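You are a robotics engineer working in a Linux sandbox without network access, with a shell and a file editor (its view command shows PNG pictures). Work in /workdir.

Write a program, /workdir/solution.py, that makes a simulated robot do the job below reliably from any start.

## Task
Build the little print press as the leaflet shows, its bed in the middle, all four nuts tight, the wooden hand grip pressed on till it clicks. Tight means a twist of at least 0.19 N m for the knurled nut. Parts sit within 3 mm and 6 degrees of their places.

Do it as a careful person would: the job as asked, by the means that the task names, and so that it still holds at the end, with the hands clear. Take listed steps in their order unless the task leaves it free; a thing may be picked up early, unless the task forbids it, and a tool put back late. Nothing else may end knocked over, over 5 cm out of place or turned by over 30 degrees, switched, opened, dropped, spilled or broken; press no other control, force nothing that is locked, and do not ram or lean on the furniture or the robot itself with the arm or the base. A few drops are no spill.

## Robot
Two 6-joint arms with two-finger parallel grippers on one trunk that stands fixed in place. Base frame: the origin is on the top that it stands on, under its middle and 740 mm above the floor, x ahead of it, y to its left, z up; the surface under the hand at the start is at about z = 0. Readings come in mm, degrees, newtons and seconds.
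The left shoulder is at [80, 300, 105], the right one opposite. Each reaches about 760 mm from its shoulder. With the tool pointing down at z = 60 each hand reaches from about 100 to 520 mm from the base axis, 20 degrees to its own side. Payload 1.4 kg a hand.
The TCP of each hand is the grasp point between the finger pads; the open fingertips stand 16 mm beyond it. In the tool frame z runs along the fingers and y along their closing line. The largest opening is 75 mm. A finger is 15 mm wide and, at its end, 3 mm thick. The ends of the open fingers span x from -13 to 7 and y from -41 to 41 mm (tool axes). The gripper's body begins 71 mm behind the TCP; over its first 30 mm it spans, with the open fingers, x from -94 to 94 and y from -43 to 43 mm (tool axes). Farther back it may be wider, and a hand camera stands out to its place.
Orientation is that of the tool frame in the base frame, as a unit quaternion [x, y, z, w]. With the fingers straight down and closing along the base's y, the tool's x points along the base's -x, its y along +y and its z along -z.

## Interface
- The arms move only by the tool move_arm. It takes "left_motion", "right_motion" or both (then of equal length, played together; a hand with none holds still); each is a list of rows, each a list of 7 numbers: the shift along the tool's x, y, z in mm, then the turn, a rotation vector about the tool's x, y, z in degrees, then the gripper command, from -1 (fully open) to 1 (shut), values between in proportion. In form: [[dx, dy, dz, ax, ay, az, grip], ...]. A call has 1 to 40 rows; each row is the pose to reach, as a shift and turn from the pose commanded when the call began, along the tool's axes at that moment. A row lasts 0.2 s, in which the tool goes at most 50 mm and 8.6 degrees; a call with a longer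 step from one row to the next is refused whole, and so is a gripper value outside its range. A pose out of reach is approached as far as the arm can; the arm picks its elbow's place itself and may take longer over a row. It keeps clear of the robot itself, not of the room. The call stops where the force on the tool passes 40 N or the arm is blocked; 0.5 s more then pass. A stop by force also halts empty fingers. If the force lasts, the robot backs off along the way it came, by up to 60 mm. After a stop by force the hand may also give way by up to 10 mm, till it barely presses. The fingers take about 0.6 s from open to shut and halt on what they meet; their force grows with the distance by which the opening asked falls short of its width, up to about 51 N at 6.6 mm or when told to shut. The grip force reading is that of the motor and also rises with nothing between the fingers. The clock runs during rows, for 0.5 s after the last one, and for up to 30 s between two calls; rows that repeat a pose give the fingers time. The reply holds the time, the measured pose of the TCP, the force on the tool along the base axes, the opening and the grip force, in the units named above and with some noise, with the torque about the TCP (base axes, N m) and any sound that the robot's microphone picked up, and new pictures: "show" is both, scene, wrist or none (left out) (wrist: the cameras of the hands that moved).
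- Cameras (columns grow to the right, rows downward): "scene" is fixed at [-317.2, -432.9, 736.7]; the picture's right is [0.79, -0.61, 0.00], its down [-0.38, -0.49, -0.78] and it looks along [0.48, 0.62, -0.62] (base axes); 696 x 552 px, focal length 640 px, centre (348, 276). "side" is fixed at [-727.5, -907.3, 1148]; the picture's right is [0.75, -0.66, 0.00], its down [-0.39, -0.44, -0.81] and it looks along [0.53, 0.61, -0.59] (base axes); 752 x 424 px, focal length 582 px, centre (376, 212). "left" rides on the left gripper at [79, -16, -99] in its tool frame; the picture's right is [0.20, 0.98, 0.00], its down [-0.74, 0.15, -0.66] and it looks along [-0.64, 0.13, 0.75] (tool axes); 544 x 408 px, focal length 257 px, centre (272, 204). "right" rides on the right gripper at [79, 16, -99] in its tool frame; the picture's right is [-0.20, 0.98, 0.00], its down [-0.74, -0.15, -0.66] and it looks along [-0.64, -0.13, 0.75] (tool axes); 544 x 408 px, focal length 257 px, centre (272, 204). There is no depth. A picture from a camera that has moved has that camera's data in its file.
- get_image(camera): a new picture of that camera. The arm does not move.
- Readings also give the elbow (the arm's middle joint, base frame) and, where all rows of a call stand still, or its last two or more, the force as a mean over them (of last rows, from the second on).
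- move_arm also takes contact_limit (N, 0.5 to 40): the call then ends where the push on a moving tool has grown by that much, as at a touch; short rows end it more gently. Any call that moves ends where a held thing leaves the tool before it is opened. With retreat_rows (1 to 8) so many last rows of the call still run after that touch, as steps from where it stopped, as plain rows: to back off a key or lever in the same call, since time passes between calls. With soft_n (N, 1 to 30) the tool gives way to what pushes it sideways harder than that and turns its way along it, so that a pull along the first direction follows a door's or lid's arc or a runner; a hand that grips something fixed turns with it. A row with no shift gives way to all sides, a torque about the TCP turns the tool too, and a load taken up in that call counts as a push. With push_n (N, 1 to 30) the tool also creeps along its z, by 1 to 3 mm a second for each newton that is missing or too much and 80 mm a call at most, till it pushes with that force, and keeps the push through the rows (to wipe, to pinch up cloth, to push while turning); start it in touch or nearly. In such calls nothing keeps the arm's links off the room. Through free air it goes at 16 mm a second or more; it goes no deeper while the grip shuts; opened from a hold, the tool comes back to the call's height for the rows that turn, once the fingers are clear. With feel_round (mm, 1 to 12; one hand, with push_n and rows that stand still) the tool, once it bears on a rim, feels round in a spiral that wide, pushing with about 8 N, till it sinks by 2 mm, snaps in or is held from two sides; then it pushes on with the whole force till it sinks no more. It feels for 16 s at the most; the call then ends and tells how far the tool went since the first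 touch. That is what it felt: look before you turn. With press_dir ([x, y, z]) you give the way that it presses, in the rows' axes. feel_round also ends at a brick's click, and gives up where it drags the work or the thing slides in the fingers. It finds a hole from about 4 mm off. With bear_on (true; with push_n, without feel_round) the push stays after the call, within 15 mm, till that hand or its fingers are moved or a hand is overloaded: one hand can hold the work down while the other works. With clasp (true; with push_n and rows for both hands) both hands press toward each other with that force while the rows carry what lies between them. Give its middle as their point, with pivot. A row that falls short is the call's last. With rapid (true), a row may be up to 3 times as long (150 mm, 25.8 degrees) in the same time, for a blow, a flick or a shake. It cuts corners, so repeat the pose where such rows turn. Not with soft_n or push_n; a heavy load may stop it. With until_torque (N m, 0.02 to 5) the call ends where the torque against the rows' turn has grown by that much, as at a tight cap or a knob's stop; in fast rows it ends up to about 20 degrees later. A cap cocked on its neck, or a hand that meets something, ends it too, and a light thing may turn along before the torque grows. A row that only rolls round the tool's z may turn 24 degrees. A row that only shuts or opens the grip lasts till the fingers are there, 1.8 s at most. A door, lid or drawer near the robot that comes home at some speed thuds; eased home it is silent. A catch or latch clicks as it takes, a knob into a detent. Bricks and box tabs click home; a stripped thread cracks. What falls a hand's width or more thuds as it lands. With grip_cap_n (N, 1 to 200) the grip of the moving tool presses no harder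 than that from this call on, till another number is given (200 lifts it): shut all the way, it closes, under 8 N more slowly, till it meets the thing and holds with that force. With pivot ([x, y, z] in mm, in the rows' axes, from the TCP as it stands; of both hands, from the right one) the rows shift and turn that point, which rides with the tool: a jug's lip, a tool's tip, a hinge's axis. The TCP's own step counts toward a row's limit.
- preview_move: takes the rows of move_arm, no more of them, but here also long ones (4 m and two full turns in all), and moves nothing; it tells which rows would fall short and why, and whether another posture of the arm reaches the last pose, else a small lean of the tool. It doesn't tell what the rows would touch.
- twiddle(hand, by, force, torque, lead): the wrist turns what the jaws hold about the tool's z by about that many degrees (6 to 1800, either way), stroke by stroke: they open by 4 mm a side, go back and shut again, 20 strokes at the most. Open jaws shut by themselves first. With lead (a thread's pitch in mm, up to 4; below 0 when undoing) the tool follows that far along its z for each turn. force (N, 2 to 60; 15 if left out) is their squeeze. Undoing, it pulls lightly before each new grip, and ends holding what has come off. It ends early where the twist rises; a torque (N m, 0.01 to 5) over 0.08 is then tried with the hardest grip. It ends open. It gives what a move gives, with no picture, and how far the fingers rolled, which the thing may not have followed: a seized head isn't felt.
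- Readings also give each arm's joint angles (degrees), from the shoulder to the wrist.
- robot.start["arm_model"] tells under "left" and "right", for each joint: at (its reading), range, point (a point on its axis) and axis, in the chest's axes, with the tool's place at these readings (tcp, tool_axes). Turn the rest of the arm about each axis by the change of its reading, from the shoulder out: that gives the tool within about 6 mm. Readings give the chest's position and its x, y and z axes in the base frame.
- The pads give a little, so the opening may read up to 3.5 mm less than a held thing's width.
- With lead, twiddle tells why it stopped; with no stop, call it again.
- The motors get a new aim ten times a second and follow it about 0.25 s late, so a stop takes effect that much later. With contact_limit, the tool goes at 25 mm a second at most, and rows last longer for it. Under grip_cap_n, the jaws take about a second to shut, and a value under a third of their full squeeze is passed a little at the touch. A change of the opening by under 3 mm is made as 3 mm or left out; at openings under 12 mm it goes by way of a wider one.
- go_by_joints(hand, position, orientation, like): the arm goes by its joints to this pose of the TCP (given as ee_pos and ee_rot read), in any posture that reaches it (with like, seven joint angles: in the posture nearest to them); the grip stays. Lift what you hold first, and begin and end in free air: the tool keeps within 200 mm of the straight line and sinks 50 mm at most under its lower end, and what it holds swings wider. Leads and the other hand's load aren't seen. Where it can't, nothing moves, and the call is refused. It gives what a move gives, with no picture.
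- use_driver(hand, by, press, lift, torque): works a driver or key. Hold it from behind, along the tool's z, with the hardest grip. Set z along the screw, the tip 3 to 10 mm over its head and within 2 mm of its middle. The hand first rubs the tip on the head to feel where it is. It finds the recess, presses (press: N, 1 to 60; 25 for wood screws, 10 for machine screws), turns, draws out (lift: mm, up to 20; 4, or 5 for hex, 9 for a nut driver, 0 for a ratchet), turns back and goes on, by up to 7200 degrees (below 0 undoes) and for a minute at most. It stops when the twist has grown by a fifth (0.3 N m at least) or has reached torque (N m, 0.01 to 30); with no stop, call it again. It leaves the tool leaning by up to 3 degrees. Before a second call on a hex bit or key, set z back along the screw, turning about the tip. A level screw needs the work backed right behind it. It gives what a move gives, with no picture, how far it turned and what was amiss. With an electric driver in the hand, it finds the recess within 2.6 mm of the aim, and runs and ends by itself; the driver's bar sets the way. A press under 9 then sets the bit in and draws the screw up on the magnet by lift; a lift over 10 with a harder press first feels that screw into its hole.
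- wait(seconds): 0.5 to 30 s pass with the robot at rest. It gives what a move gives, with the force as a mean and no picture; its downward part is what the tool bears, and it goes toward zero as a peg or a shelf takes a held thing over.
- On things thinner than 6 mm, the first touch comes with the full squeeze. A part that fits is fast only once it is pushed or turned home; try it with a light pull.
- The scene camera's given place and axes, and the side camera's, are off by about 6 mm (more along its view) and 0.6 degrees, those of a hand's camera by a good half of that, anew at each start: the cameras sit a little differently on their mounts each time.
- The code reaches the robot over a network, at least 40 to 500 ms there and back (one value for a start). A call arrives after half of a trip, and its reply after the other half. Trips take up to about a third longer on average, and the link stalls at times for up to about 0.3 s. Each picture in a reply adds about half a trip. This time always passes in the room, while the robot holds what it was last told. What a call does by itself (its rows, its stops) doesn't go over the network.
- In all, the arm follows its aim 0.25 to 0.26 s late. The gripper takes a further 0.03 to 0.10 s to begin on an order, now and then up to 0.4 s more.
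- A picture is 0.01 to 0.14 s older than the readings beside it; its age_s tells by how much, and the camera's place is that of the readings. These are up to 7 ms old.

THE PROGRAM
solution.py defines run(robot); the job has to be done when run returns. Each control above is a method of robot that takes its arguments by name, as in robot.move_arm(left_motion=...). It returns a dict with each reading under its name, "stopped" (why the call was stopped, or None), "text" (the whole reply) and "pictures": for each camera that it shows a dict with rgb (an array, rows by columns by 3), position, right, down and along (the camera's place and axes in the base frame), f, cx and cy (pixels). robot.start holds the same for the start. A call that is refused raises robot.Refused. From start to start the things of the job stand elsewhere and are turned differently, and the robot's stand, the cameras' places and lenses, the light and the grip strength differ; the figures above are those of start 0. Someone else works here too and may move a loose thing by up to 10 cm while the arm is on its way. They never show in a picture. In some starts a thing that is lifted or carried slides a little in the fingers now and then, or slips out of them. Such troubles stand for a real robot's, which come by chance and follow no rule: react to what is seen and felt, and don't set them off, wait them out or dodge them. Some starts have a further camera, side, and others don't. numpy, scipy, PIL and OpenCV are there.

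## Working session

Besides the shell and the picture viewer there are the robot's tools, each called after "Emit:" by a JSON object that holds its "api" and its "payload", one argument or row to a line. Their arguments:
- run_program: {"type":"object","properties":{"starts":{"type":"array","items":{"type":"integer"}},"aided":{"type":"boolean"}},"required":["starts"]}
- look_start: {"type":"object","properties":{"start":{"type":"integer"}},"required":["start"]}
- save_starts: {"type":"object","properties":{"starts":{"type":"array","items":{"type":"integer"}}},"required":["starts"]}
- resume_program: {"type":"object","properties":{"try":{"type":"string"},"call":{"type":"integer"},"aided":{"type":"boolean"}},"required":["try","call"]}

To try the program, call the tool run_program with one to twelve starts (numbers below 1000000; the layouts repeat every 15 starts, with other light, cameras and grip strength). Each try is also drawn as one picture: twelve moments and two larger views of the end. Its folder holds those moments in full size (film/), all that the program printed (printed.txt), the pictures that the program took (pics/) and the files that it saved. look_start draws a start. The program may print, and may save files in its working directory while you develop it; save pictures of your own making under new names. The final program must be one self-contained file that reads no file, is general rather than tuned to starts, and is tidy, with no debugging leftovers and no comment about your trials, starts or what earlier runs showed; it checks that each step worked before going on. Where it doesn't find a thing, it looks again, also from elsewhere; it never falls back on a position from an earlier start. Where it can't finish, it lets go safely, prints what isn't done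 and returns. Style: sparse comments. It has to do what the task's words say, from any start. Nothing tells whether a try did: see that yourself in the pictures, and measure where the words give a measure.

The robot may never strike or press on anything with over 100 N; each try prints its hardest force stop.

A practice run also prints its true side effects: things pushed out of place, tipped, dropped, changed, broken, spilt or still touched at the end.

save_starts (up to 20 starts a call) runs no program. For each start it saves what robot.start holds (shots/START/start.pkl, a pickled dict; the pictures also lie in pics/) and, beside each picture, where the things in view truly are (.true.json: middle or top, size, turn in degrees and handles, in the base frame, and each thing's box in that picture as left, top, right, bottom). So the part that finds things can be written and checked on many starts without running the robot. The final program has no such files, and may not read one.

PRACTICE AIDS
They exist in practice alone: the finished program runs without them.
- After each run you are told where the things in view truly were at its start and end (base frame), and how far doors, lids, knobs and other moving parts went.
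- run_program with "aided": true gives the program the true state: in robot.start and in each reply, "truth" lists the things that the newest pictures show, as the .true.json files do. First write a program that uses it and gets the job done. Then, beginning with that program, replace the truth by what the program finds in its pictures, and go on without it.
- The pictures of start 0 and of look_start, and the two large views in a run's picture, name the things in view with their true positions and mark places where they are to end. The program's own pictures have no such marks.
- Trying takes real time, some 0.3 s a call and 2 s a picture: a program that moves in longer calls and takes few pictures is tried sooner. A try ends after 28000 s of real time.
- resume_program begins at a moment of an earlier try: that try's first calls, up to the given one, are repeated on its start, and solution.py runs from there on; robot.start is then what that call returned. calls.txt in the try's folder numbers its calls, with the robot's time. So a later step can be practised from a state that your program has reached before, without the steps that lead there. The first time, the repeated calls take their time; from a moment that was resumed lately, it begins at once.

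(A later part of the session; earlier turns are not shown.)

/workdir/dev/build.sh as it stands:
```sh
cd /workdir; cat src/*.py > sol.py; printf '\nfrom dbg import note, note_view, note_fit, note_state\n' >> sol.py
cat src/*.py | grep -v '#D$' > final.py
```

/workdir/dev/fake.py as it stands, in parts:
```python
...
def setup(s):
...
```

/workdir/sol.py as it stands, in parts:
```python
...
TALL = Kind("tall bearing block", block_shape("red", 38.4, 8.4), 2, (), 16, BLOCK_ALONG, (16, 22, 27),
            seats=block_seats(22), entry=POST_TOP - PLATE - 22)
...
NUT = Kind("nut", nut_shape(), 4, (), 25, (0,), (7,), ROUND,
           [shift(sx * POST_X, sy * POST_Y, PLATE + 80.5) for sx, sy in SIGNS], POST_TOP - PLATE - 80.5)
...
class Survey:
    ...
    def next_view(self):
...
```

```bash
cd /workdir && cat src/h_job.py
```

```text
# ---------------------------------------------------------------- the job

class Job:
    def __init__(self, robot):
        self.robot, self.scene = robot, Scene(robot)
        self.survey = Survey(self.scene)
        self.seats = {kind: list(kind.seats) for kind in PARTS}

    # -- getting about

    def travel(self, arm, goal):
        """Take the arm to these joint angles on a clear way, with the other arm parked."""
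        self.park(self.scene.other(arm))
        self.drive(arm, goal)

    def park(self, arm):
        if np.abs(arm.q - park_joints(arm)).max() > 8:
            self.drive(arm, park_joints(arm))

    def drive(self, arm, goal, skip=()):
        for _ in range(3):
            stops = self.scene.room(arm, skip).route(arm.q, goal, arm.hand(max(arm.gap, arm.opening)))
            if stops is None:
                raise Trouble("no clear way for the arm")
            arrived = arm.follow(stops)
            arm.check_hold()
            if arrived:
                return
            arm.line(shift(z=15) @ arm.at)
        raise Trouble("the arm was stopped on its way")

    # -- looking

    def start(self):
        scene = self.scene
        for name, picture in self.robot.start["pictures"].items():
            if name not in ("left", "right"):
                scene.glance(picture)
        for arm in scene.arms:
            calibrated = scene.calibrate(arm)
            arm.follow([arm.q, park_joints(arm)])
            if not calibrated:
                scene.calibrate(arm)
        self.overlook()
        self.explore(lambda: not scene.missing(), 20)

    def overlook(self):
        self.scene.glance(self.robot.get_image(camera="scene")["pictures"]["scene"])

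    def explore(self, enough, limit):
        scene = self.scene
        for _ in range(limit):
            choice = None if enough() else self.survey.next_view()
            if choice is None:
                break
            arm, q = choice
            arm.opening = OPEN
            self.travel(arm, q)
            view = scene.look(arm)
            scene.leaflet.vote(view, view.free > 0)
            scene.scan(arm, view, scene.things)
            self.survey.mark(arm, view)

    def find_base(self, arm, view):
        scene = self.scene
        if not any(scene.measure(arm, view, scene.base, lying_doubt(BASE, *d), 0.45) for d in ((0.3, 0.15), (8, 4))):
            scene.base.sure = False
            scene.search(arm, view)
            self.survey.start_over()
            raise Trouble("the base is not where it was")

    def follow_bed(self, arm, view, mm=0.7):
        bed = self.scene.of(BED)[0]
        found = self.scene.measure(arm, view, bed, spread((mm, 0.5, 0.3), (0.2, 0.2, 0.4)), 0.45)
        bed.local = flat(*bed.local[:2, 3], BED.seats[0][2, 3], heading(bed.local))
        return found

    def sight(self, arm, base=True):
        """Measure the held thing, and the base with it."""
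        scene, thing = self.scene, arm.load
        view = scene.look(arm)
        arm.check_hold()
        if base:
            self.find_base(arm, view)
            if thing.kind is LINO:
                self.follow_bed(arm, view)
        if not any(scene.measure(arm, view, thing, held_doubt(thing, mm), 0.48) for mm in (2, 7, 14)):
            thing.sure = False
            raise Trouble(f"the {thing.kind.name} cannot be made out in the hand")

    def target(self, kind, seat):
        """A seat as it truly is: that of the lino goes with the bed."""
        return self.scene.of(BED)[0].local @ inv(BED.seats[0]) @ seat if kind is LINO else seat

    def offset(self, thing, seat):
        """How far a part's ends are from their places at most, as last seen."""
        ends = [(side * thing.kind.span, 0, 0) for side in (1, -1)]
        return np.abs(carry(inv(self.scene.base.at @ self.target(thing.kind, seat)) @ thing.at, ends) - ends).max(0)

    # -- picking up and putting down

    def pick(self, move):
        """Take the thing as planned. Tells False where it has to be planned anew."""
        scene, source = self.scene, move.source
        arm, thing, kind, planned = source.arm, source.thing, source.kind, source.at @ move.take
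        arm.opening = OPEN
        self.travel(arm, joints(arm.foot, planned @ move.grip @ shift(z=-STANDOFF)))
        view = scene.look(arm)
        if kind.family in scene.fallen and thing.nearest > 230 and not thing.parent:
            # From afar, the ways in which it may lie are hard to tell apart.
            thing.sure, thing.nearest = False, 0
            scene.search(arm, view)
            if thing not in scene.things:
                scene.things[-1].nearest = 0
                return False
        thing.sure = scene.measure(arm, view, thing, spread(2, 2) if thing.parent else lying_doubt(kind, 4, 4))
        scene.scan(arm, view, [t for t in scene.things if t is not thing and apart(t.at, planned)[0] < 110 + t.kind.size / 2])
        if not thing.sure or apart(thing.at, planned)[0] > 15:
            self.survey.start_over()
            return False
        reach = on_table(arm, kind, thing.at, scene.room(arm, [thing]), [move.grip], source.pinch)
        turns = [apart(thing.at @ m, planned)[1] for m, _ in reach.turns]
        if min(turns) > 15 or not np.isfinite(reach.cost(0, np.argmin(turns))):
            return False
        at = thing.at @ reach.turns[np.argmin(turns)][0]
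        self.grasp(arm, kind, at @ move.grip, reach.opening)
        lift = LIFT if thing.parent is None else POST_TOP + 17 + kind.rise - at[2, 3]
        held = inv(arm.at) @ at
        thing.local, thing.parent, arm.load = shift(held[0, 3], 0, held[2, 3]) @ pose(move.grip[:3, :3].T), arm, thing
        arm.line(shift(z=lift) @ arm.at, 8)
        arm.check_hold()
        return True

    def grasp(self, arm, kind, tool, opening):
        """From the standoff, close the fingers on a part."""
        arm.opening = opening
        arm.line(tool @ shift(z=-30))
        arm.settle(tool @ shift(z=-30), 1.5, tool[:3, 2], tries=2)
        if not arm.line(tool, 8, contact_limit=8):
            short = -(inv(tool) @ arm.at)[2, 3]
            if short > 7:
                arm.line(tool @ shift(z=-STANDOFF))
                raise Trouble(f"the fingers met something on the way to the {kind.name}")
            tool = tool @ shift(z=-short - 1.5)
        arm.settle(tool, 0.8, tool[:3, 0], tries=2)
        arm.fingers(0)
        note("GRIP", kind.name, "gap", arm.gap, "off", log6(inv(tool) @ arm.at)[:3])  #D
        if not arm.holds(kind):
            arm.fingers(opening)
            arm.line(tool @ shift(z=-STANDOFF))
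            raise Trouble(f"the fingers missed the {kind.name}")

    def let_go(self, arm, parent, local):
        thing, arm.load = arm.load, None
        thing.parent, thing.local = parent, local
        arm.fingers(min(OPEN, thing.kind.width + 7))

    def put_down(self, arm, at):
        thing = arm.load
        self.travel(arm, joints(arm.foot, shift(z=LIFT) @ at @ inv(thing.local)))
        if thing.sure:
            self.sight(arm, base=False)
        tool = at @ inv(thing.local)
        if thing.sure:
            arm.line(shift(z=8) @ tool)
            arm.settle(shift(z=8) @ tool, 2, tries=1)
        arm.line(shift(z=-4) @ tool, 2, contact_limit=4, free=False)
        thing.sure &= arm.holds(thing.kind)
        self.let_go(arm, None, flat(*thing.at[:2, 3], at[2, 3], heading(thing.at)))
        thing.eye = None
        arm.fingers(min(OPEN, thing.kind.width + 2 * PLAY))
        arm.line(arm.at @ shift(z=-STANDOFF))

    def lay_down(self, arm):
        """Put the held thing on the table, wherever this grip allows."""
        thing, room = arm.load, self.scene.room(arm, parked=True)
        for count, at in enumerate(itertools.islice(free_places(self.scene, thing), 900)):
            cost, put = on_table(arm, thing.kind, at, room, [inv(thing.local)]).best(0)
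            if cost < 1 + count / 50:
                return self.put_down(arm, at @ put)
        raise Trouble(f"no place to put the {thing.kind.name} down")

    def empty(self, arm):
        """After trouble: lay down what the hand still holds, or note that it fell."""
        thing = arm.load
        for _ in range(2):
            if arm.load and arm.gap > 3:
                thing.sure &= arm.holds(thing.kind)
                try:
                    self.lay_down(arm)
                except Trouble as trouble:
                    print(f"Trouble: {trouble}.")
        if arm.load:
            if arm.gap > 3:
                arm.line(shift(z=-thing.at[2, 3]) @ arm.at, 4, contact_limit=5, free=False)
            self.let_go(arm, None, flat(*thing.at[:2, 3], thing.kind.rise, heading(thing.at)))
            thing.sure, thing.eye = False, None
            arm.line(arm.at @ shift(z=-25))
        if not thing.sure:
            self.scene.fallen.add(thing.kind.family)
            self.survey.start_over()
            self.overlook()

    def turn_over(self, handover):
        """Pass a fallen part to the other hand, which puts it down the right way up."""
        scene, giver, thing = self.scene, handover.move.source.arm, handover.move.source.thing
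        taker, kind, (m, grip) = scene.other(giver), thing.kind, handover.grip
        if not self.pick(handover.move):
            return
        self.travel(giver, joints(giver.foot, handover.tool))
        self.sight(giver, base=False)
        taker.opening = OPEN
        self.drive(taker, joints(taker.foot, thing.at @ kind.frame @ m @ grip @ shift(z=-STANDOFF)))
        view = scene.look(taker)
        giver.rest()
        giver.check_hold()
        if not scene.measure(taker, view, thing, held_doubt(thing, 1.5), 0.45):
            raise Trouble(f"the {kind.name} cannot be made out in the other hand")
        at = thing.at @ kind.frame @ m
        self.grasp(taker, kind.family, at @ grip, min(OPEN, kind.family.width + 2 * PLAY))
        held = inv(taker.at) @ at
        thing.kind, thing.parent, taker.load, giver.load = kind.family, taker, thing, None
        thing.local, thing.nearest = shift(held[0, 3], 0, held[2, 3]) @ pose(grip[:3, :3].T), 0
        giver.fingers(min(OPEN, kind.width + 12))
        giver.line(giver.at @ shift(z=-45))
        self.lay_down(taker)

    # -- fitting

    def insert(self, arm, seat):
        """Bring the held part onto its guides and along them, till it is nearly on its seat."""
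        base, thing, kind = self.scene.base, arm.load, arm.load.kind
        way, rise = way_in(kind, seat)
        goal, slack = STOPS.get(kind, (0.0, np.clip(kind.entry / 2.5, 2.2, 8)))

        def tool(distance, nudge=np.eye(4)):
            return base.at @ shift(*(way * distance)) @ self.target(kind, seat) @ nudge @ inv(thing.local)

        def distance():
            return (inv(base.at) @ thing.at - seat)[:3, 3] @ way

        def fits():
            reach = on_press(arm, kind, base, seat, self.scene.room(arm), [inv(thing.local)])
            reach.margin = -0.7
            return np.isfinite(reach.cost(0, 0))

        self.travel(arm, joints(arm.foot, tool(rise)))
        self.sight(arm)
        if rise > kind.entry + 25:
            arm.settle(tool(rise), 2, tries=2)
        for attempt in range(14):
            if not fits():
                raise Trouble(f"the {kind.name} has slid in the fingers")
            u, v, yaw = RNG.uniform(-1, 1, 3) * min(2.0, 0.3 * attempt)
            nudge = shift(0, u, v) if kind is WHEEL else flat(u, 0.8 * v, 0, yaw)
            arm.line(tool(kind.entry + 5), 8)
            self.sight(arm)
            ends = carry(thing.local, [(side * kind.span, 0, 0) for side in (1, -1)])
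            miss = arm.settle(tool(kind.entry + 2.5, nudge), 0.65, base.at[:3, :3] @ way, ends)
            first = max(goal - 1.5, kind.entry - 7)
            arm.line(tool(first, nudge), 2, contact_limit=5, free=False)
            note("peck", kind.name, "miss", miss, "dist", distance(), "aim", first, arm.force)  #D
            arm.check_hold()
            if distance() < first + 3:
                for _ in range(3):
                    if distance() > goal + 8:
                        arm.line(tool(goal + 5), 5, contact_limit=8, free=False)
                if goal - 0.5 < distance() < goal + 8:
                    arm.line(tool(goal - 1.5), 2, contact_limit=4, free=False)
                self.sight(arm)
                note("down", kind.name, distance(), self.offset(thing, seat), arm.force)  #D
                # A part that is well within its guides slides the last bit by itself.
                if np.all(self.offset(thing, shift(*(way * goal)) @ seat) < np.where(np.abs(way) > 0.5, slack, 2.5)):
                    return
        raise Trouble(f"the {kind.name} does not go onto its guides")

    def deliver(self, arm, seat, put):
        """Put the held part on its guides and let go."""
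        scene, thing, kind = self.scene, arm.load, arm.load.kind
        way, rise = way_in(kind, seat)
        try:
            self.insert(arm, seat @ put)
        except Trouble as trouble:
            away = (inv(scene.base.at) @ thing.at - seat)[:3, 3]
            if np.linalg.norm(away - way * (away @ way)) > 12 or away @ way > rise + 10:
                raise
            if arm.gap > 3:
                arm.line(shift(*scene.base.at[:3, :3] @ way * (rise - away @ way)) @ arm.at, 6)
                raise
            print(f"Trouble: {trouble}.")
            scene.fallen.add(kind)
        self.let_go(arm, scene.base, shift(*way * STOPS.get(kind, (0.0,))[0]) @ self.target(kind, seat))
        thing.seat, thing.sure = seat, True
        arm.line(arm.at @ shift(z=-50) if kind is WHEEL else shift(z=rise - STOPS.get(kind, (0.0,))[0]) @ arm.at, 10)
        arm.fingers(OPEN if kind is not NUT else NUT.width + 12)
        if kind is NUT and kind not in scene.fallen:
            return
        view = scene.look(arm)
        self.find_base(arm, view)
        if kind is LINO:
            self.follow_bed(arm, view)
        thing.sure = any(scene.measure(arm, view, thing, spread(*d), 0.5) for d in ((1.5, 1), (5, 5)))
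        note("inspect", kind.name, thing.sure, log6(inv(self.target(kind, seat)) @ thing.local)[:3], self.offset(thing, seat))  #D
        if not thing.sure:
            scene.fallen.add(kind)
            self.survey.start_over()

    def finish(self, thing):
        """Complete the step for a part that is on its guides. Tells False where it sits badly."""
        kind, seat, off = thing.kind, thing.seat, self.offset(thing, thing.seat)
        if kind is NUT:
            self.fasten(thing, seat)
        elif kind is WHEEL:
            self.clamp(thing, seat)
        elif np.any(off > (2.6, 2.6, 1.9 if kind is LINO else 3)):
            return False
        thing.local = flat(*thing.local[:2, 3], seat[2, 3], heading(thing.local)) if kind is BED else self.target(kind, seat)
        thing.done, self.seats[kind] = True, [other for other in self.seats[kind] if other is not seat]
        if kind is BRASS:
            self.seats[WHEEL] = [other for other in WHEEL.seats if other[0, 0] * seat[0, 0] > 0]
        return True

    def fasten(self, nut, seat):
        """Run a nut down with a light grip that slips when it seats, then tighten it."""
        scene, wide, squeeze = self.scene, NUT.width + 12, 1.6
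        arm, tools = longest_stroke(scene, nut)
        angle = 10 * (len(tools) - 1)
        note("stroke", arm.side, angle, np.degrees(np.arccos(-tools[0][2, 2])))  #D

        def at(tool, z=0.0):
            return shift(*nut.at[:3, 3] + z * UP) @ tool

        def sweep(opening, poses, free):
            arm.opening = opening
            reads = [arm.as_read(joints(arm.foot, tool)) for tool in poses]
            arm.play([arm.sent] + reads[:-1:2] + reads[-1:], 45, 22, free, rapid=True)

        def height():
            view = scene.look(arm)
            self.find_base(arm, view)
            if not scene.measure(arm, view, nut, spread((0.1, 0.1, 2), 0.1), 0.4):
                nut.sure = False
                raise Trouble("the nut is not on its post")
            return nut.local[2, 3] - seat[2, 3]

        arm.opening = wide
        self.travel(arm, joints(arm.foot, at(tools[0], 18)))
        left = height()
        arm.line(at(tools[0]))
        arm.settle(at(tools[0]), 1, tries=2)
        for _ in range(16):
            before, seated = left, left < 0.3
            for _ in range(0 if seated else int(np.ceil(400 / angle))):
                sweep(NUT.width - squeeze, [at(tool, -1.2 * i / len(tools)) for i, tool in enumerate(tools)], False)
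                seated = arm.moment[2] > 0.17
                note("S", arm.gap, arm.force, arm.moment)  #D
                nut.local = shift(z=-LEAD * angle / 360 * (not seated)) @ nut.local
                sweep(wide, [at(tool) for tool in tools[::-1]], True)
                if seated:
                    break
            left = height()
            note("left", left, seated)  #D
            if (seated or left < 0.3) and self.tighten(arm, at(tools[0]), nut, angle):
                arm.line(shift(z=25) @ arm.at)
                if height() > 2.5:
                    raise Trouble("a nut is stuck on its thread")
                return
            squeeze = min(4.0, squeeze + 0.5 * (before - left < 0.4))
        raise Trouble("a nut does not run down")

    def tighten(self, arm, tool, nut, limit):
        """Turn a nut in small steps with a full grip. Tells whether it came tight within the limit."""
        arm.settle(tool, 1, tries=2)
        idle = max(0.0, arm.moment[2])
        arm.fingers(0)
        centre, start, angle, twists = shift(*carry(arm.read @ inv(arm.at), nut.at[:3, 3])), arm.sent, 0.0, [0.0]
        while angle < limit and np.mean(twists[-2:]) < TIGHT:
            angle += np.clip((TIGHT - twists[-1]) / 0.03, 2.5, 12)
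            arm.play([centre @ turn(2, -angle) @ inv(centre) @ start], free=False)
            twists.append(arm.moment[2] - idle)
        note("T", idle, angle, np.array(twists))  #D
        # Let the wrist unwind before the fingers open.
        arm.play([centre @ turn(2, 2.5 - angle) @ inv(centre) @ start], free=False)
        arm.fingers(NUT.width + 12)
        if angle >= limit:
            arm.line(tool, 20, 8)
        return np.mean(twists[-2:]) >= TIGHT

    def clamp(self, wheel, seat):
        """Squeeze the wheel home against the yoke, so that the loose base is not pushed."""
        scene = self.scene
        for _, arm, grip in clamps(scene, seat)[:4]:
            def tool(distance):
                return scene.base.at @ seat @ grip @ shift(z=-distance)

            arm.opening = CLAMP
            self.travel(arm, joints(arm.foot, tool(40)))
            self.find_base(arm, scene.look(arm))
            arm.settle(tool(25), 1, tries=2)
            arm.line(tool(0), 4, contact_limit=6)
            arm.settle(tool(0), 0.8, tries=3)
            arm.heard = ""
            for force in (12, 30, 200):
                arm.fingers(0, grip_cap_n=force)
                note("squeeze", force, arm.gap)  #D
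            arm.fingers(CLAMP)
            arm.line(tool(50))
            view = scene.look(arm)
            self.find_base(arm, view)
            seen = scene.measure(arm, view, wheel, spread((2, 0.3, 0.3), 1), 0.4)
            left = (inv(seat) @ wheel.local)[0, 3]
            note("wheel", seen, left)  #D
            if "snap" in arm.heard or "click" in arm.heard:
                return
        raise Trouble("the hand grip does not click home")

    def centre_bed(self):
        """Check that the bed is in the middle, and slide it there by one end if it is not."""
        scene, bed = self.scene, self.scene.of(BED)[0]
        for _ in range(6):
            reaches = [on_table(arm, BED_ENDS, bed.at, scene.room(arm, [bed], parked=True), pinch=2) for arm in scene.arms]
            move = best_move([(reach, reach) for reach in reaches])
            if move is None:
                raise Trouble("no way to the bed's ends")
            arm = move.source.arm
            arm.opening = OPEN
            self.travel(arm, joints(arm.foot, bed.at @ move.take @ move.grip @ shift(z=-STANDOFF)))
            view = scene.look(arm)
            self.find_base(arm, view)
            if not any(self.follow_bed(arm, view, mm) for mm in (3, 12)):
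                raise Trouble("the bed cannot be made out")
            off = bed.local[1, 3]
            note("BED", off)  #D
            if abs(off) < 1.6:
                return
            tool = bed.at @ move.take @ move.grip
            self.grasp(arm, BED, tool, move.source.opening)
            tool = shift(*-off * scene.base.at[:3, 1]) @ arm.at
            arm.line(tool, 2, contact_limit=10)
            arm.settle(tool, 0.5, tries=3)
            bed.local = shift(y=-off) @ bed.local
            arm.fingers(move.source.opening)
            arm.line(tool @ shift(z=-STANDOFF))
        raise Trouble("the bed does not stay in the middle")

    # -- the order of things

    def advance(self, kind):
        """Do the next thing that brings a part of this kind nearer to its seat."""
        scene = self.scene

        def waiting():
            return [thing for thing in scene.of(kind) if thing.sure and not thing.done]

        self.explore(lambda: waiting() and scene.base and scene.base.sure, 12)
        if not (waiting() and scene.base and scene.base.sure):
            scene.fallen.add(kind)
            self.survey.start_over()
            raise Trouble(f"no {BASE.name if waiting() else kind.name} found")
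        placed = [thing for thing in waiting() if thing.parent]
        if placed and self.finish(placed[0]):
            return
        if kind is BRASS and len(self.seats[kind]) > 1:
            self.seats[kind] = axle_sides(scene)
        upright = placed or [thing for thing in waiting() if thing.kind is kind]
        for pinch in range(3):
            move = upright and plan(scene, upright, self.seats[kind], pinch)
            if move:
                arm = move.source.arm
                note("PLAN", kind.name, arm.side, "cost", move.cost, "from", move.source.at[:3, 3], "to", move.goal.at[:3, 3], "grip", move.grip[:3, 3], np.degrees(np.arccos(-move.grip[2, 2])) * np.sign(-move.grip[2, 0]), move.goal.seat is not None, pinch)  #D
                if self.pick(move):
                    if move.goal.seat is None:
                        self.put_down(arm, move.goal.at @ move.put)
                    else:
                        self.deliver(arm, move.goal.seat, move.put)
                return
            for thing in waiting():
                handover = thing.kind is not kind and plan_handover(scene, thing, pinch)
                if handover:
                    note("PLAN handover", kind.name, handover.cost, handover.tool[:3, 3], pinch)  #D
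                    return self.turn_over(handover)
        for thing in upright:
            thing.sure = False
        self.survey.start_over()
        raise Trouble(f"no way to take the {kind.name} to its place")

    def persist(self, step, enough, troubles):
        """Repeat a step till it is done, clearing up after each trouble."""
        for _ in range(5 * troubles):
            if enough():
                return True
            note_state(self)  #D
            try:
                step()
            except Trouble as trouble:
                print(f"Trouble: {trouble}.")
                note("TROUBLE", trouble)  #D
                for arm in self.scene.arms:
                    if arm.load:
                        self.empty(arm)
                troubles -= 1
                if not troubles:
                    break
        return enough()

    def build(self):
        """Follow the leaflet. Returns what is not done."""
        for step, kind in enumerate(PARTS):
            if not self.persist(lambda: self.advance(kind), lambda: sum(t.done for t in self.scene.of(kind)) == kind.count, 7 + 2 * kind.count):
                return [kind.name for kind in PARTS[step:]]
        for _ in range(3):
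            try:
                self.centre_bed()
                return []
            except Trouble as trouble:
                print(f"Trouble: {trouble}.")
        return ["bed in the middle"]


def run(robot):
    job = Job(robot)
    left = [kind.name for kind in PARTS]
    try:
        job.start()
        left = job.build()
        for arm in job.scene.arms:
            job.park(arm)
    except Trouble as trouble:
        print(f"Trouble: {trouble}.")
    print("Not done: " + ", ".join(left) if left else "The press is built.")
```

```bash
cd /workdir && sh dev/build.sh && cat dev/dbg.py dev/e.sh dev/o.sh && cat dev/fake.py && ls dev
```

```text
import numpy as np, cv2, os, time, pickle
np.set_printoptions(precision=2,suppress=True,linewidth=200)
class G: f=None; n=0; view=None; img=None; quiet=False; calls=0; clock=0; save=True; t0=time.time(); fits=[]; views={}
def fmt(a):
    if isinstance(a,(float,np.floating)): return '%.2f'%a
    return str(a)
def note(*a):
    if G.quiet: return
    if G.f is None: G.f=open('out.txt','w')
    G.f.write('[%d %.0f] '%(G.calls,G.clock)+' '.join(fmt(x) for x in a)+'\n'); G.f.flush()
def flush():
    if G.img is not None and G.save:
        os.makedirs('views',exist_ok=True); cv2.imwrite('views/%03d.jpg'%G.n,G.img[::-1,::-1],[1,92]); G.img=None
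def note_view(view,arm):
    flush(); G.n+=1; G.view=view; G.views[G.n]=dict(camera=view.camera.copy(),free=np.packbits(view.free),tool=arm.at,side=arm.side,gap=arm.gap,call=len(G.spy.L)-1)
    im=(255*(view.rgb[:,:,::-1]/255.)**.8).astype('u1'); G.img=cv2.resize(im,None,fx=2,fy=2,interpolation=cv2.INTER_CUBIC)
    note('view',G.n,arm.side,'tcp',arm.at[:3,3],'gap',arm.gap,'q',arm.read_q.round())
def note_fit(tag,kind,fit):
    import sol
    at=fit.view.camera@fit.seen
    G.fits.append((tag,kind.name,fit.quality,fit.colour,fit.share,at)); keep_fit(tag,kind,fit)
    note('  ',tag,kind.name,'q %.2f c %.2f s %.2f'%(fit.quality,fit.colour,fit.share),at[:3,3].round(1),'yaw %.1f'%sol.heading(at),'far %.0f'%np.linalg.norm(fit.seen[:3,3]))
    if G.img is not None and (tag!='anew' or fit.quality>.55):
        col=(0,255,0) if fit.quality>.62 else (255,0,255)
        for q in sol.Outline(fit.view,fit.shape,fit.seen,fit.others).uv: cv2.circle(G.img,tuple(np.int32(np.round(((q+.5)*2-.5)*16))),9,col,-1,cv2.LINE_AA,4)
class Spy:
    def __init__(s,robot): G.spy=s; s.r=robot; s.start=robot.start; s.Refused=robot.Refused; s.L=[('start',{},robot.start)]
    def __getattr__(s,name):
        def call(**k):
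            r=getattr(s.r,name)(**k); G.calls+=1; G.clock=r.get('clock',G.clock); s.L.append((name,k,r))
            snd=[l for l in r['text'].split('\n') if 'sound' in l or 'hear' in l or 'microphone' in l]
            if snd: note('SOUND',snd)
            return r
        return call
    def save(s): flush(); pickle.dump(s.L,open('log.pkl','wb')); pickle.dump((G.views,G.kept),open('fits.pkl','wb'))
def keep_fit(tag,kind,fit): G.kept.append((G.n,tag,kind.name,fit.quality,fit.seen,fit.view.camera.copy()))
G.kept=[]
def _consts():
    import sol
    return {k.name:k for k in (sol.BASE,sol.FINGERS)+sol.PARTS}
def note_state(job):
    if G.quiet: return
    C=_consts(); ids={id(v):k for k,v in C.items()}; ids[id(job.robot)]='robot'
    class P(pickle.Pickler):
        def persistent_id(s,o): return ids.get(id(o))
    os.makedirs('states',exist_ok=True); lf=job.scene.leaflet; poses,lf.poses=lf.poses,None
    P(open('states/%d.pkl'%G.calls,'wb')).dump(job); lf.poses=poses
def load_state(path,robot):
    import sol
    C=_consts(); C['robot']=robot
    class U(pickle.Unpickler):
        def persistent_load(s,k): return C[k]
    job=U(open(path,'rb')).load(); sc=job.scene; sc.leaflet.poses=sol.Leaflet().poses
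    for a in sc.arms: slot=sc.slots[a.side]; a.errors=sc.state[slot[0]:slot[-1]+1]
    G.calls=int(os.path.basename(path)[:-4]); return job
# e.sh run [from] [lines]: events only
sh /workdir/dev/o.sh $1 "${2:-PLAN}" 5000 | grep -v "measure\|view\|stop\|THING\|File\|~~\|  self\.\|\^^" | sed 's/ grip \[.*\] / p/' | cut -c1-${4:-120}| head -${3:-70}
# o.sh run from-pattern lines
f=$(ls -d /workdir/runs/$1*)/out.txt
grep -v "anew\|learn" $f | sed 's/stopped in row/row/; s/: the force on the tool changed.*got//; s/bearing block//; s/guide roller//' | awk -v p="$2" 'f||$0~p{f=1;print}' | uniq | cut -c1-${4:-170} | head -${3:-60}
# planner-only check of all layouts, with true places
import sys; sys.path[:0]=['/workdir','/workdir/dev']
import sol,dbg,pickle,time
from sol import *
from truth import truth
dbg.G.quiet=True
NAME={'press base':BASE,'short bearing block':SHORT,'tall bearing block':TALL,'yoke':YOKE,'plain steel roller':STEEL,'brass drive roller':BRASS,'white guide roller':GUIDE,'press bed':BED,'lino block':LINO,'knurled nut':NUT}
def setup(s):
    class R: start=pickle.load(open(f'/workdir/shots/{s}/start.pkl','rb'))
    job=Job(R); sc=job.scene
    for c in ('scene','side'): sc.glance(R.start['pictures'][c])
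    for t in truth(s):
        k=NAME[t['name']]; x,y,z=t['centre']; yaw=t['yaw']+(0 if k is BASE else 90)
        if k in(STEEL,BRASS,GUIDE): yaw=-90 if z>15 else -90+RNG.normal(0,12)
        else: z=t['foot_top_z'][0]
        if k is BRASS: y+=9.5; br=(x,y)
        th=Thing(k,flat(x,y,z,yaw)); sc.things.append(th)
        if k.stand: sc.stands[k]=flat(x,y,0,yaw)
        if k is BASE: sc.base=th
    sc.things.append(Thing(WHEEL,flat(br[0]-45,br[1]-156,31,-90))); sc.stands[WHEEL]=flat(br[0]-44,br[1]-155,0,-90)
    from bed import EXTRA
    sc.things+=[Thing(NUT,flat(*p,0,0)) for p in EXTRA.get(s%15,[])]
    while len(sc.of(NUT))<4: sc.things.append(Thing(NUT,flat(br[0]+190,br[1]-140-40*len(sc.of(NUT)),0,0)))
    for a in sc.arms: a.read_q=park_joints(a)
    return job
def pitch(g): return np.degrees(np.arccos(-g[2,2]))*np.sign(-g[2,0])
if __name__=='__main__':
  for s in map(int,sys.argv[1:]):
    job=setup(s); sc=job.scene; out=[]; t0=time.time()
    for kind in PARTS:
        n=0
        while sum(t.done for t in sc.of(kind))<kind.count and n<kind.count*3:
            n+=1
            if kind is BRASS and n==1: job.seats[BRASS]=axle_sides(sc); out.append('sides%d'%len(job.seats[BRASS]))
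            for pinch in range(3):
                m=plan(sc,[t for t in sc.of(kind) if not t.done],job.seats[kind],pinch)
                if m: break
            if pinch: out.append('pinch%d'%pinch)
            if m is None:
                out.append(kind.name[:5]+':NONE')
                for t,se in zip([t for t in sc.of(kind) if not t.done],job.seats[kind]): t.local,t.parent,t.done=se,sc.base,True
                break
            arm,th=m.source.arm,m.source.thing; seat=m.goal.seat is not None
            q0=joints(arm.foot,th.at@m.take@m.grip@shift(z=-STANDOFF)); r0=sc.room(arm).route(park_joints(arm),q0,arm.hand(75))
            q1=joints(arm.foot,shift(z=LIFT)@th.at@m.take@m.grip)
            th.local,th.parent,arm.load=inv(m.grip),arm,th
            way,rise=way_in(kind,m.goal.seat) if seat else (UP,LIFT)
            q2=joints(arm.foot,shift(*(sc.base.at[:3,:3]@way*rise))@m.goal.at@m.put@m.grip); r1=sc.room(arm).route(q1,q2,arm.hand(kind.width)); arm.load=None
            if seat:
                th.local,th.parent,th.done=m.goal.seat,sc.base,True
                job.seats[kind]=[x for x in job.seats[kind] if x is not m.goal.seat]
                if kind is BRASS: job.seats[WHEEL]=[x for x in WHEEL.seats if x[0,0]*m.goal.seat[0,0]>0]
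            else: th.local,th.parent=m.goal.at,None
            out.append(f"{kind.name[:4]}{arm.side[0].upper()}{'' if seat else '>T'} {m.cost:.1f}/{pitch(m.grip):.0f}"+('!r0' if r0 is None else '')+('!r1' if r1 is None else ''))
    print(s,'%.0fs'%(time.time()-t0),' | '.join(out),flush=True)
__pycache__
bed.py
build.sh
bv.py
col.py
dbg.py
e.sh
ed.py
exp.py
fake.py
fit0.py
kin.py
lg.py
m2.py
m3.py
m4.py
m5.py
m6.py
m7.py
m8.py
m9.py
mbase.py
meas.py
mw.py
o.sh
parts_param.txt
plot.py
resume.txt
rob.py
seed.py
sheet.py
show.py
t1.py
t2.py
t3.py
t4.py
t5.py
t6.py
top.py
truth.py
vs.py
```

```bash
cd /workdir && cat > dev/lint.py <<'E'
import ast,sys,builtins,symtable,re
src=open(sys.argv[1]).read()
top=symtable.symtable(src,'x','exec'); g={s.get_name() for s in top.get_symbols() if s.is_assigned() or s.is_imported() or s.is_namespace()}|set(dir(builtins))
def walk(t):
    for s in t.get_symbols():
        if s.is_global() and s.is_referenced() and s.get_name() not in g: print('undefined',s.get_name(),'in',t.get_name())
        if t.get_type()=='function' and s.is_local() and s.is_assigned() and not s.is_referenced() and not s.is_parameter() and s.get_name()!='_' and not any(s.get_name() in [x.get_name() for x in c.get_symbols()] for c in t.get_children()): print('unused',s.get_name(),'in',t.get_name())
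    for c in t.get_children(): walk(c)
walk(top)
tree=ast.parse(src)
attrs_set={n.attr for n in ast.walk(tree) if isinstance(n,ast.Attribute) and isinstance(n.ctx,ast.Store)}
defs={n.name for n in ast.walk(tree) if isinstance(n,(ast.FunctionDef,ast.ClassDef))}
loads={n.attr for n in ast.walk(tree) if isinstance(n,ast.Attribute) and isinstance(n.ctx,ast.Load)}
names={n.id for n in ast.walk(tree) if isinstance(n,ast.Name) and isinstance(n.ctx,ast.Load)}
print('attrs never set:',sorted(loads-attrs_set-defs))
print('never used:',sorted((attrs_set|defs|(g-set(dir(builtins))))-loads-names))
E
python dev/lint.py final.py; (time OMP_NUM_THREADS=1 python -c "
import sys; sys.path[:0]=['.','dev']
import dbg,fake,sol,time
from sol import *
job=fake.setup(3); sc=job.scene
for t in list(sc.things): 
    if t.kind in (NUT,TALL): sc.things.remove(t)
t0=time.time(); print(job.survey.next_view(), time.time()-t0)
")
```

```text
unused y in prism
unused box in cages
unused drum in cages
unused yaw in genexpr
unused paint in cues
unused inward in weigh_colour
unused back in jacobian
unused masses in gravity_load
unused side in finger_outline
unused side in mask
unused rim in __init__
unused back in occluders
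unused count in patches
unused labels in patches
unused tools in __init__
unused same in on_table
unused way in on_press
unused kind in plan
unused goals in plan
unused arm in plan
unused givers in plan
unused at in plan
unused poses in plan_handover
unused room in longest_stroke
unused hand in longest_stroke
unused bearing in longest_stroke
unused grip in longest_stroke
unused frame in clamps
unused missing in next_view
unused miss in insert
unused seen in clamp
unused left in clamp
attrs never set: ['BORDER_CONSTANT', 'CC_STAT_AREA', 'FAR', 'GaussianBlur', 'INTER_CUBIC', 'INTER_LINEAR', 'INTER_NEAREST', 'MORPH_CLOSE', 'MORPH_OPEN', 'Refused', 'Rodrigues', 'Sobel', 'T', 'abs', 'add', 'all', 'any', 'append', 'arange', 'arccos', 'arcsin', 'arctan2', 'argmax', 'argmin', 'argsort', 'argwhere', 'array', 'as_matrix', 'as_rotvec', 'asarray', 'astype', 'average', 'broadcast_to', 'c_', 'ceil', 'clip', 'concatenate', 'connectedComponentsWithStats', 'contourArea', 'convexHull', 'cos', 'cross', 'default_rng', 'degrees', 'diag', 'dstack', 'erode', 'exp', 'fillConvexPoly', 'flatnonzero', 'float32', 'from_matrix', 'from_quat', 'from_rotvec', 'full', 'full_like', 'get', 'get_image', 'goal', 'grip', 'hypot', 'inf', 'int32', 'integers', 'interp', 'isfinite', 'islice', 'items', 'join', 'label', 'linalg', 'linspace', 'log', 'max', 'maximum', 'mean', 'median', 'min', 'minimum', 'morphologyEx', 'move', 'move_arm', 'multiply', 'multivariate_normal', 'namedtuple', 'nan', 'nansum', 'norm', 'normal', 'ones', 'ones_like', 'outer', 'pad', 'permutation', 'pi', 'polylines', 'pop', 'product', 'ptp', 'put', 'r_', 'radians', 'random', 'ravel', 'remap', 'remove', 'repeat', 'reshape', 'roll', 'round', 'sin', 'solve', 'sort', 'source', 'splitlines', 'sqrt', 'stack', 'startswith', 'subtract', 'sum', 'tile',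 'tolist', 'trace', 'transpose', 'uint8', 'uniform', 'unique', 'values', 'vstack', 'wait', 'where', 'zeros', 'zeros_like']
never used: ['__init__']
(<sol.Arm object at 0x7f1035585160>, array([-32.29,   9.48,  -2.63,  76.61, -15.47,  71.69])) 0.20532894134521484
real	0m3.679s
user	0m3.304s
sys	0m0.333s
```

Emit:
{"api": "run_program", "payload": {
  "starts": [47,48]
}}

```text
start 47: the program ran to its end; ended at 1549 s after 920 calls; force stops 0; side effects: none; picture: runs/025_start47/film.png
truly, at the start (base frame, mm): press base middle [348.0, 7.0, 55.0], turned -84.0 degrees; short bearing block middle [142.0, 121.0, 11.0], turned -83.0 degrees; short bearing block middle [321.0, -106.0, 11.0], turned 81.0 degrees; tall bearing block middle [248.0, 306.0, 19.0], turned -124.0 degrees; tall bearing block middle [315.0, 122.0, 19.0], turned -95.0 degrees; yoke middle [219.0, 409.0, 10.0], turned 36.0 degrees; yoke middle [515.0, 278.0, 10.0], turned 132.0 degrees; plain steel roller middle [225.0, -215.0, 22.0], turned 90.0 degrees; brass drive roller middle [285.0, -225.0, 22.0], turned 90.0 degrees; white guide roller middle [325.0, -235.0, 11.0], turned 163.0 degrees; white guide roller middle [360.0, -217.0, 11.0], turned 8.0 degrees; press bed middle [370.0, 310.0, 17.0], turned 0.0 degrees; lino block middle [174.0, 189.0, 4.0], turned 144.0 degrees; knurled nut middle [422.0, -299.0, 8.0], turned -39.0 degrees; knurled nut middle [310.0, -467.0, 8.0], turned -163.0 degrees; knurled nut middle [414.0, -490.0, 8.0], turned 64.0 degrees
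truly, at the end (base frame, mm): press base middle [348.0, 8.0, 55.0], turned -84.0 degrees; short bearing block middle [342.0, 60.0, 25.0], turned -84.0 degrees; short bearing block middle [354.0, -45.0, 25.0], turned 96.0 degrees; tall bearing block middle [354.0, -45.0, 55.0], turned -84.0 degrees; tall bearing block middle [342.0, 60.0, 55.0], turned -84.0 degrees; yoke middle [354.0, -44.0, 85.0], turned -84.0 degrees; yoke middle [342.0, 60.0, 85.0], turned 96.0 degrees; plain steel roller middle [348.0, 8.0, 31.0], turned 142.0 degrees; brass drive roller middle [349.0, -1.0, 70.0], turned 126.0 degrees; white guide roller middle [412.0, 15.0, 38.0], turned 6.0 degrees; white guide roller middle [283.0, 1.0, 38.0], turned 7.0 degrees; press bed middle [349.0, 8.0, 48.0], turned -83.0 degrees; lino block middle [350.0, 8.0, 53.0], turned -84.0 degrees; knurled nut middle [326.0, -47.0, 102.0], turned 27.0 degrees; knurled nut middle [370.0, 62.0, 102.0], turned -156.0 degrees; knurled nut middle [381.0, -41.0, 102.0], turned 65.0 degrees
Trouble: the fingers missed the short bearing block.
Trouble: the lino block has slid in the fingers.
The press is built.

start 48: the program ran to its end; ended at 1985 s after 1372 calls; force stops 0; side effects: none; picture: runs/025_start48/film.png
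truly, at the start (base frame, mm): press base middle [330.0, 34.0, 55.0], turned -3.0 degrees; short bearing block middle [178.0, 31.0, 11.0], turned -22.0 degrees; short bearing block middle [465.0, 311.0, 11.0], turned -144.0 degrees; tall bearing block middle [272.0, 474.0, 19.0], turned 133.0 degrees; tall bearing block middle [455.0, 40.0, 19.0], turned -180.0 degrees; yoke middle [172.0, 271.0, 10.0], turned 127.0 degrees; yoke middle [169.0, 438.0, 10.0], turned 156.0 degrees; plain steel roller middle [225.0, -215.0, 22.0], turned 90.0 degrees; brass drive roller middle [285.0, -225.0, 22.0], turned 90.0 degrees; white guide roller middle [361.0, -203.0, 11.0], turned 42.0 degrees; white guide roller middle [390.0, -215.0, 21.0], turned 90.0 degrees; press bed middle [370.0, 310.0, 17.0], turned 0.0 degrees; lino block middle [143.0, 128.0, 4.0], turned 167.0 degrees; knurled nut middle [443.0, -386.0, 8.0], turned 100.0 degrees; knurled nut middle [387.0, -328.0, 8.0], turned -69.0 degrees; knurled nut middle [168.0, -147.0, 8.0], turned 129.0 degrees
truly, at the end (base frame, mm): press base middle [330.0, 34.0, 55.0], turned -3.0 degrees; short bearing block middle [279.0, 37.0, 25.0], turned -3.0 degrees; short bearing block middle [382.0, 32.0, 25.0], turned 177.0 degrees; tall bearing block middle [277.0, 37.0, 55.0], turned -3.0 degrees; tall bearing block middle [382.0, 31.0, 55.0], turned 177.0 degrees; yoke middle [278.0, 37.0, 85.0], turned -3.0 degrees; yoke middle [382.0, 32.0, 85.0], turned -4.0 degrees; plain steel roller middle [330.0, 35.0, 31.0], turned 1.0 degrees; brass drive roller middle [321.0, 34.0, 70.0], turned -79.0 degrees; white guide roller middle [334.0, 99.0, 38.0], turned 87.0 degrees; white guide roller middle [327.0, -31.0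, 38.0], turned -92.0 degrees; press bed middle [329.0, 34.0, 48.0], turned 177.0 degrees; lino block middle [329.0, 34.0, 53.0], turned 177.0 degrees; knurled nut middle [277.0, 9.0, 102.0], turned 89.0 degrees; knurled nut middle [280.0, 65.0, 102.0], turned -46.0 degrees; knurled nut middle [383.0, 60.0, 102.0], turned 158.0 degrees
Trouble: the lino block does not go onto its guides.
Trouble: the lino block has slid in the fingers.
Trouble: the nut does not go onto its guides.
Trouble: the nut does not go onto its guides.
Trouble: the nut cannot be made out in the hand.
The press is built.
```

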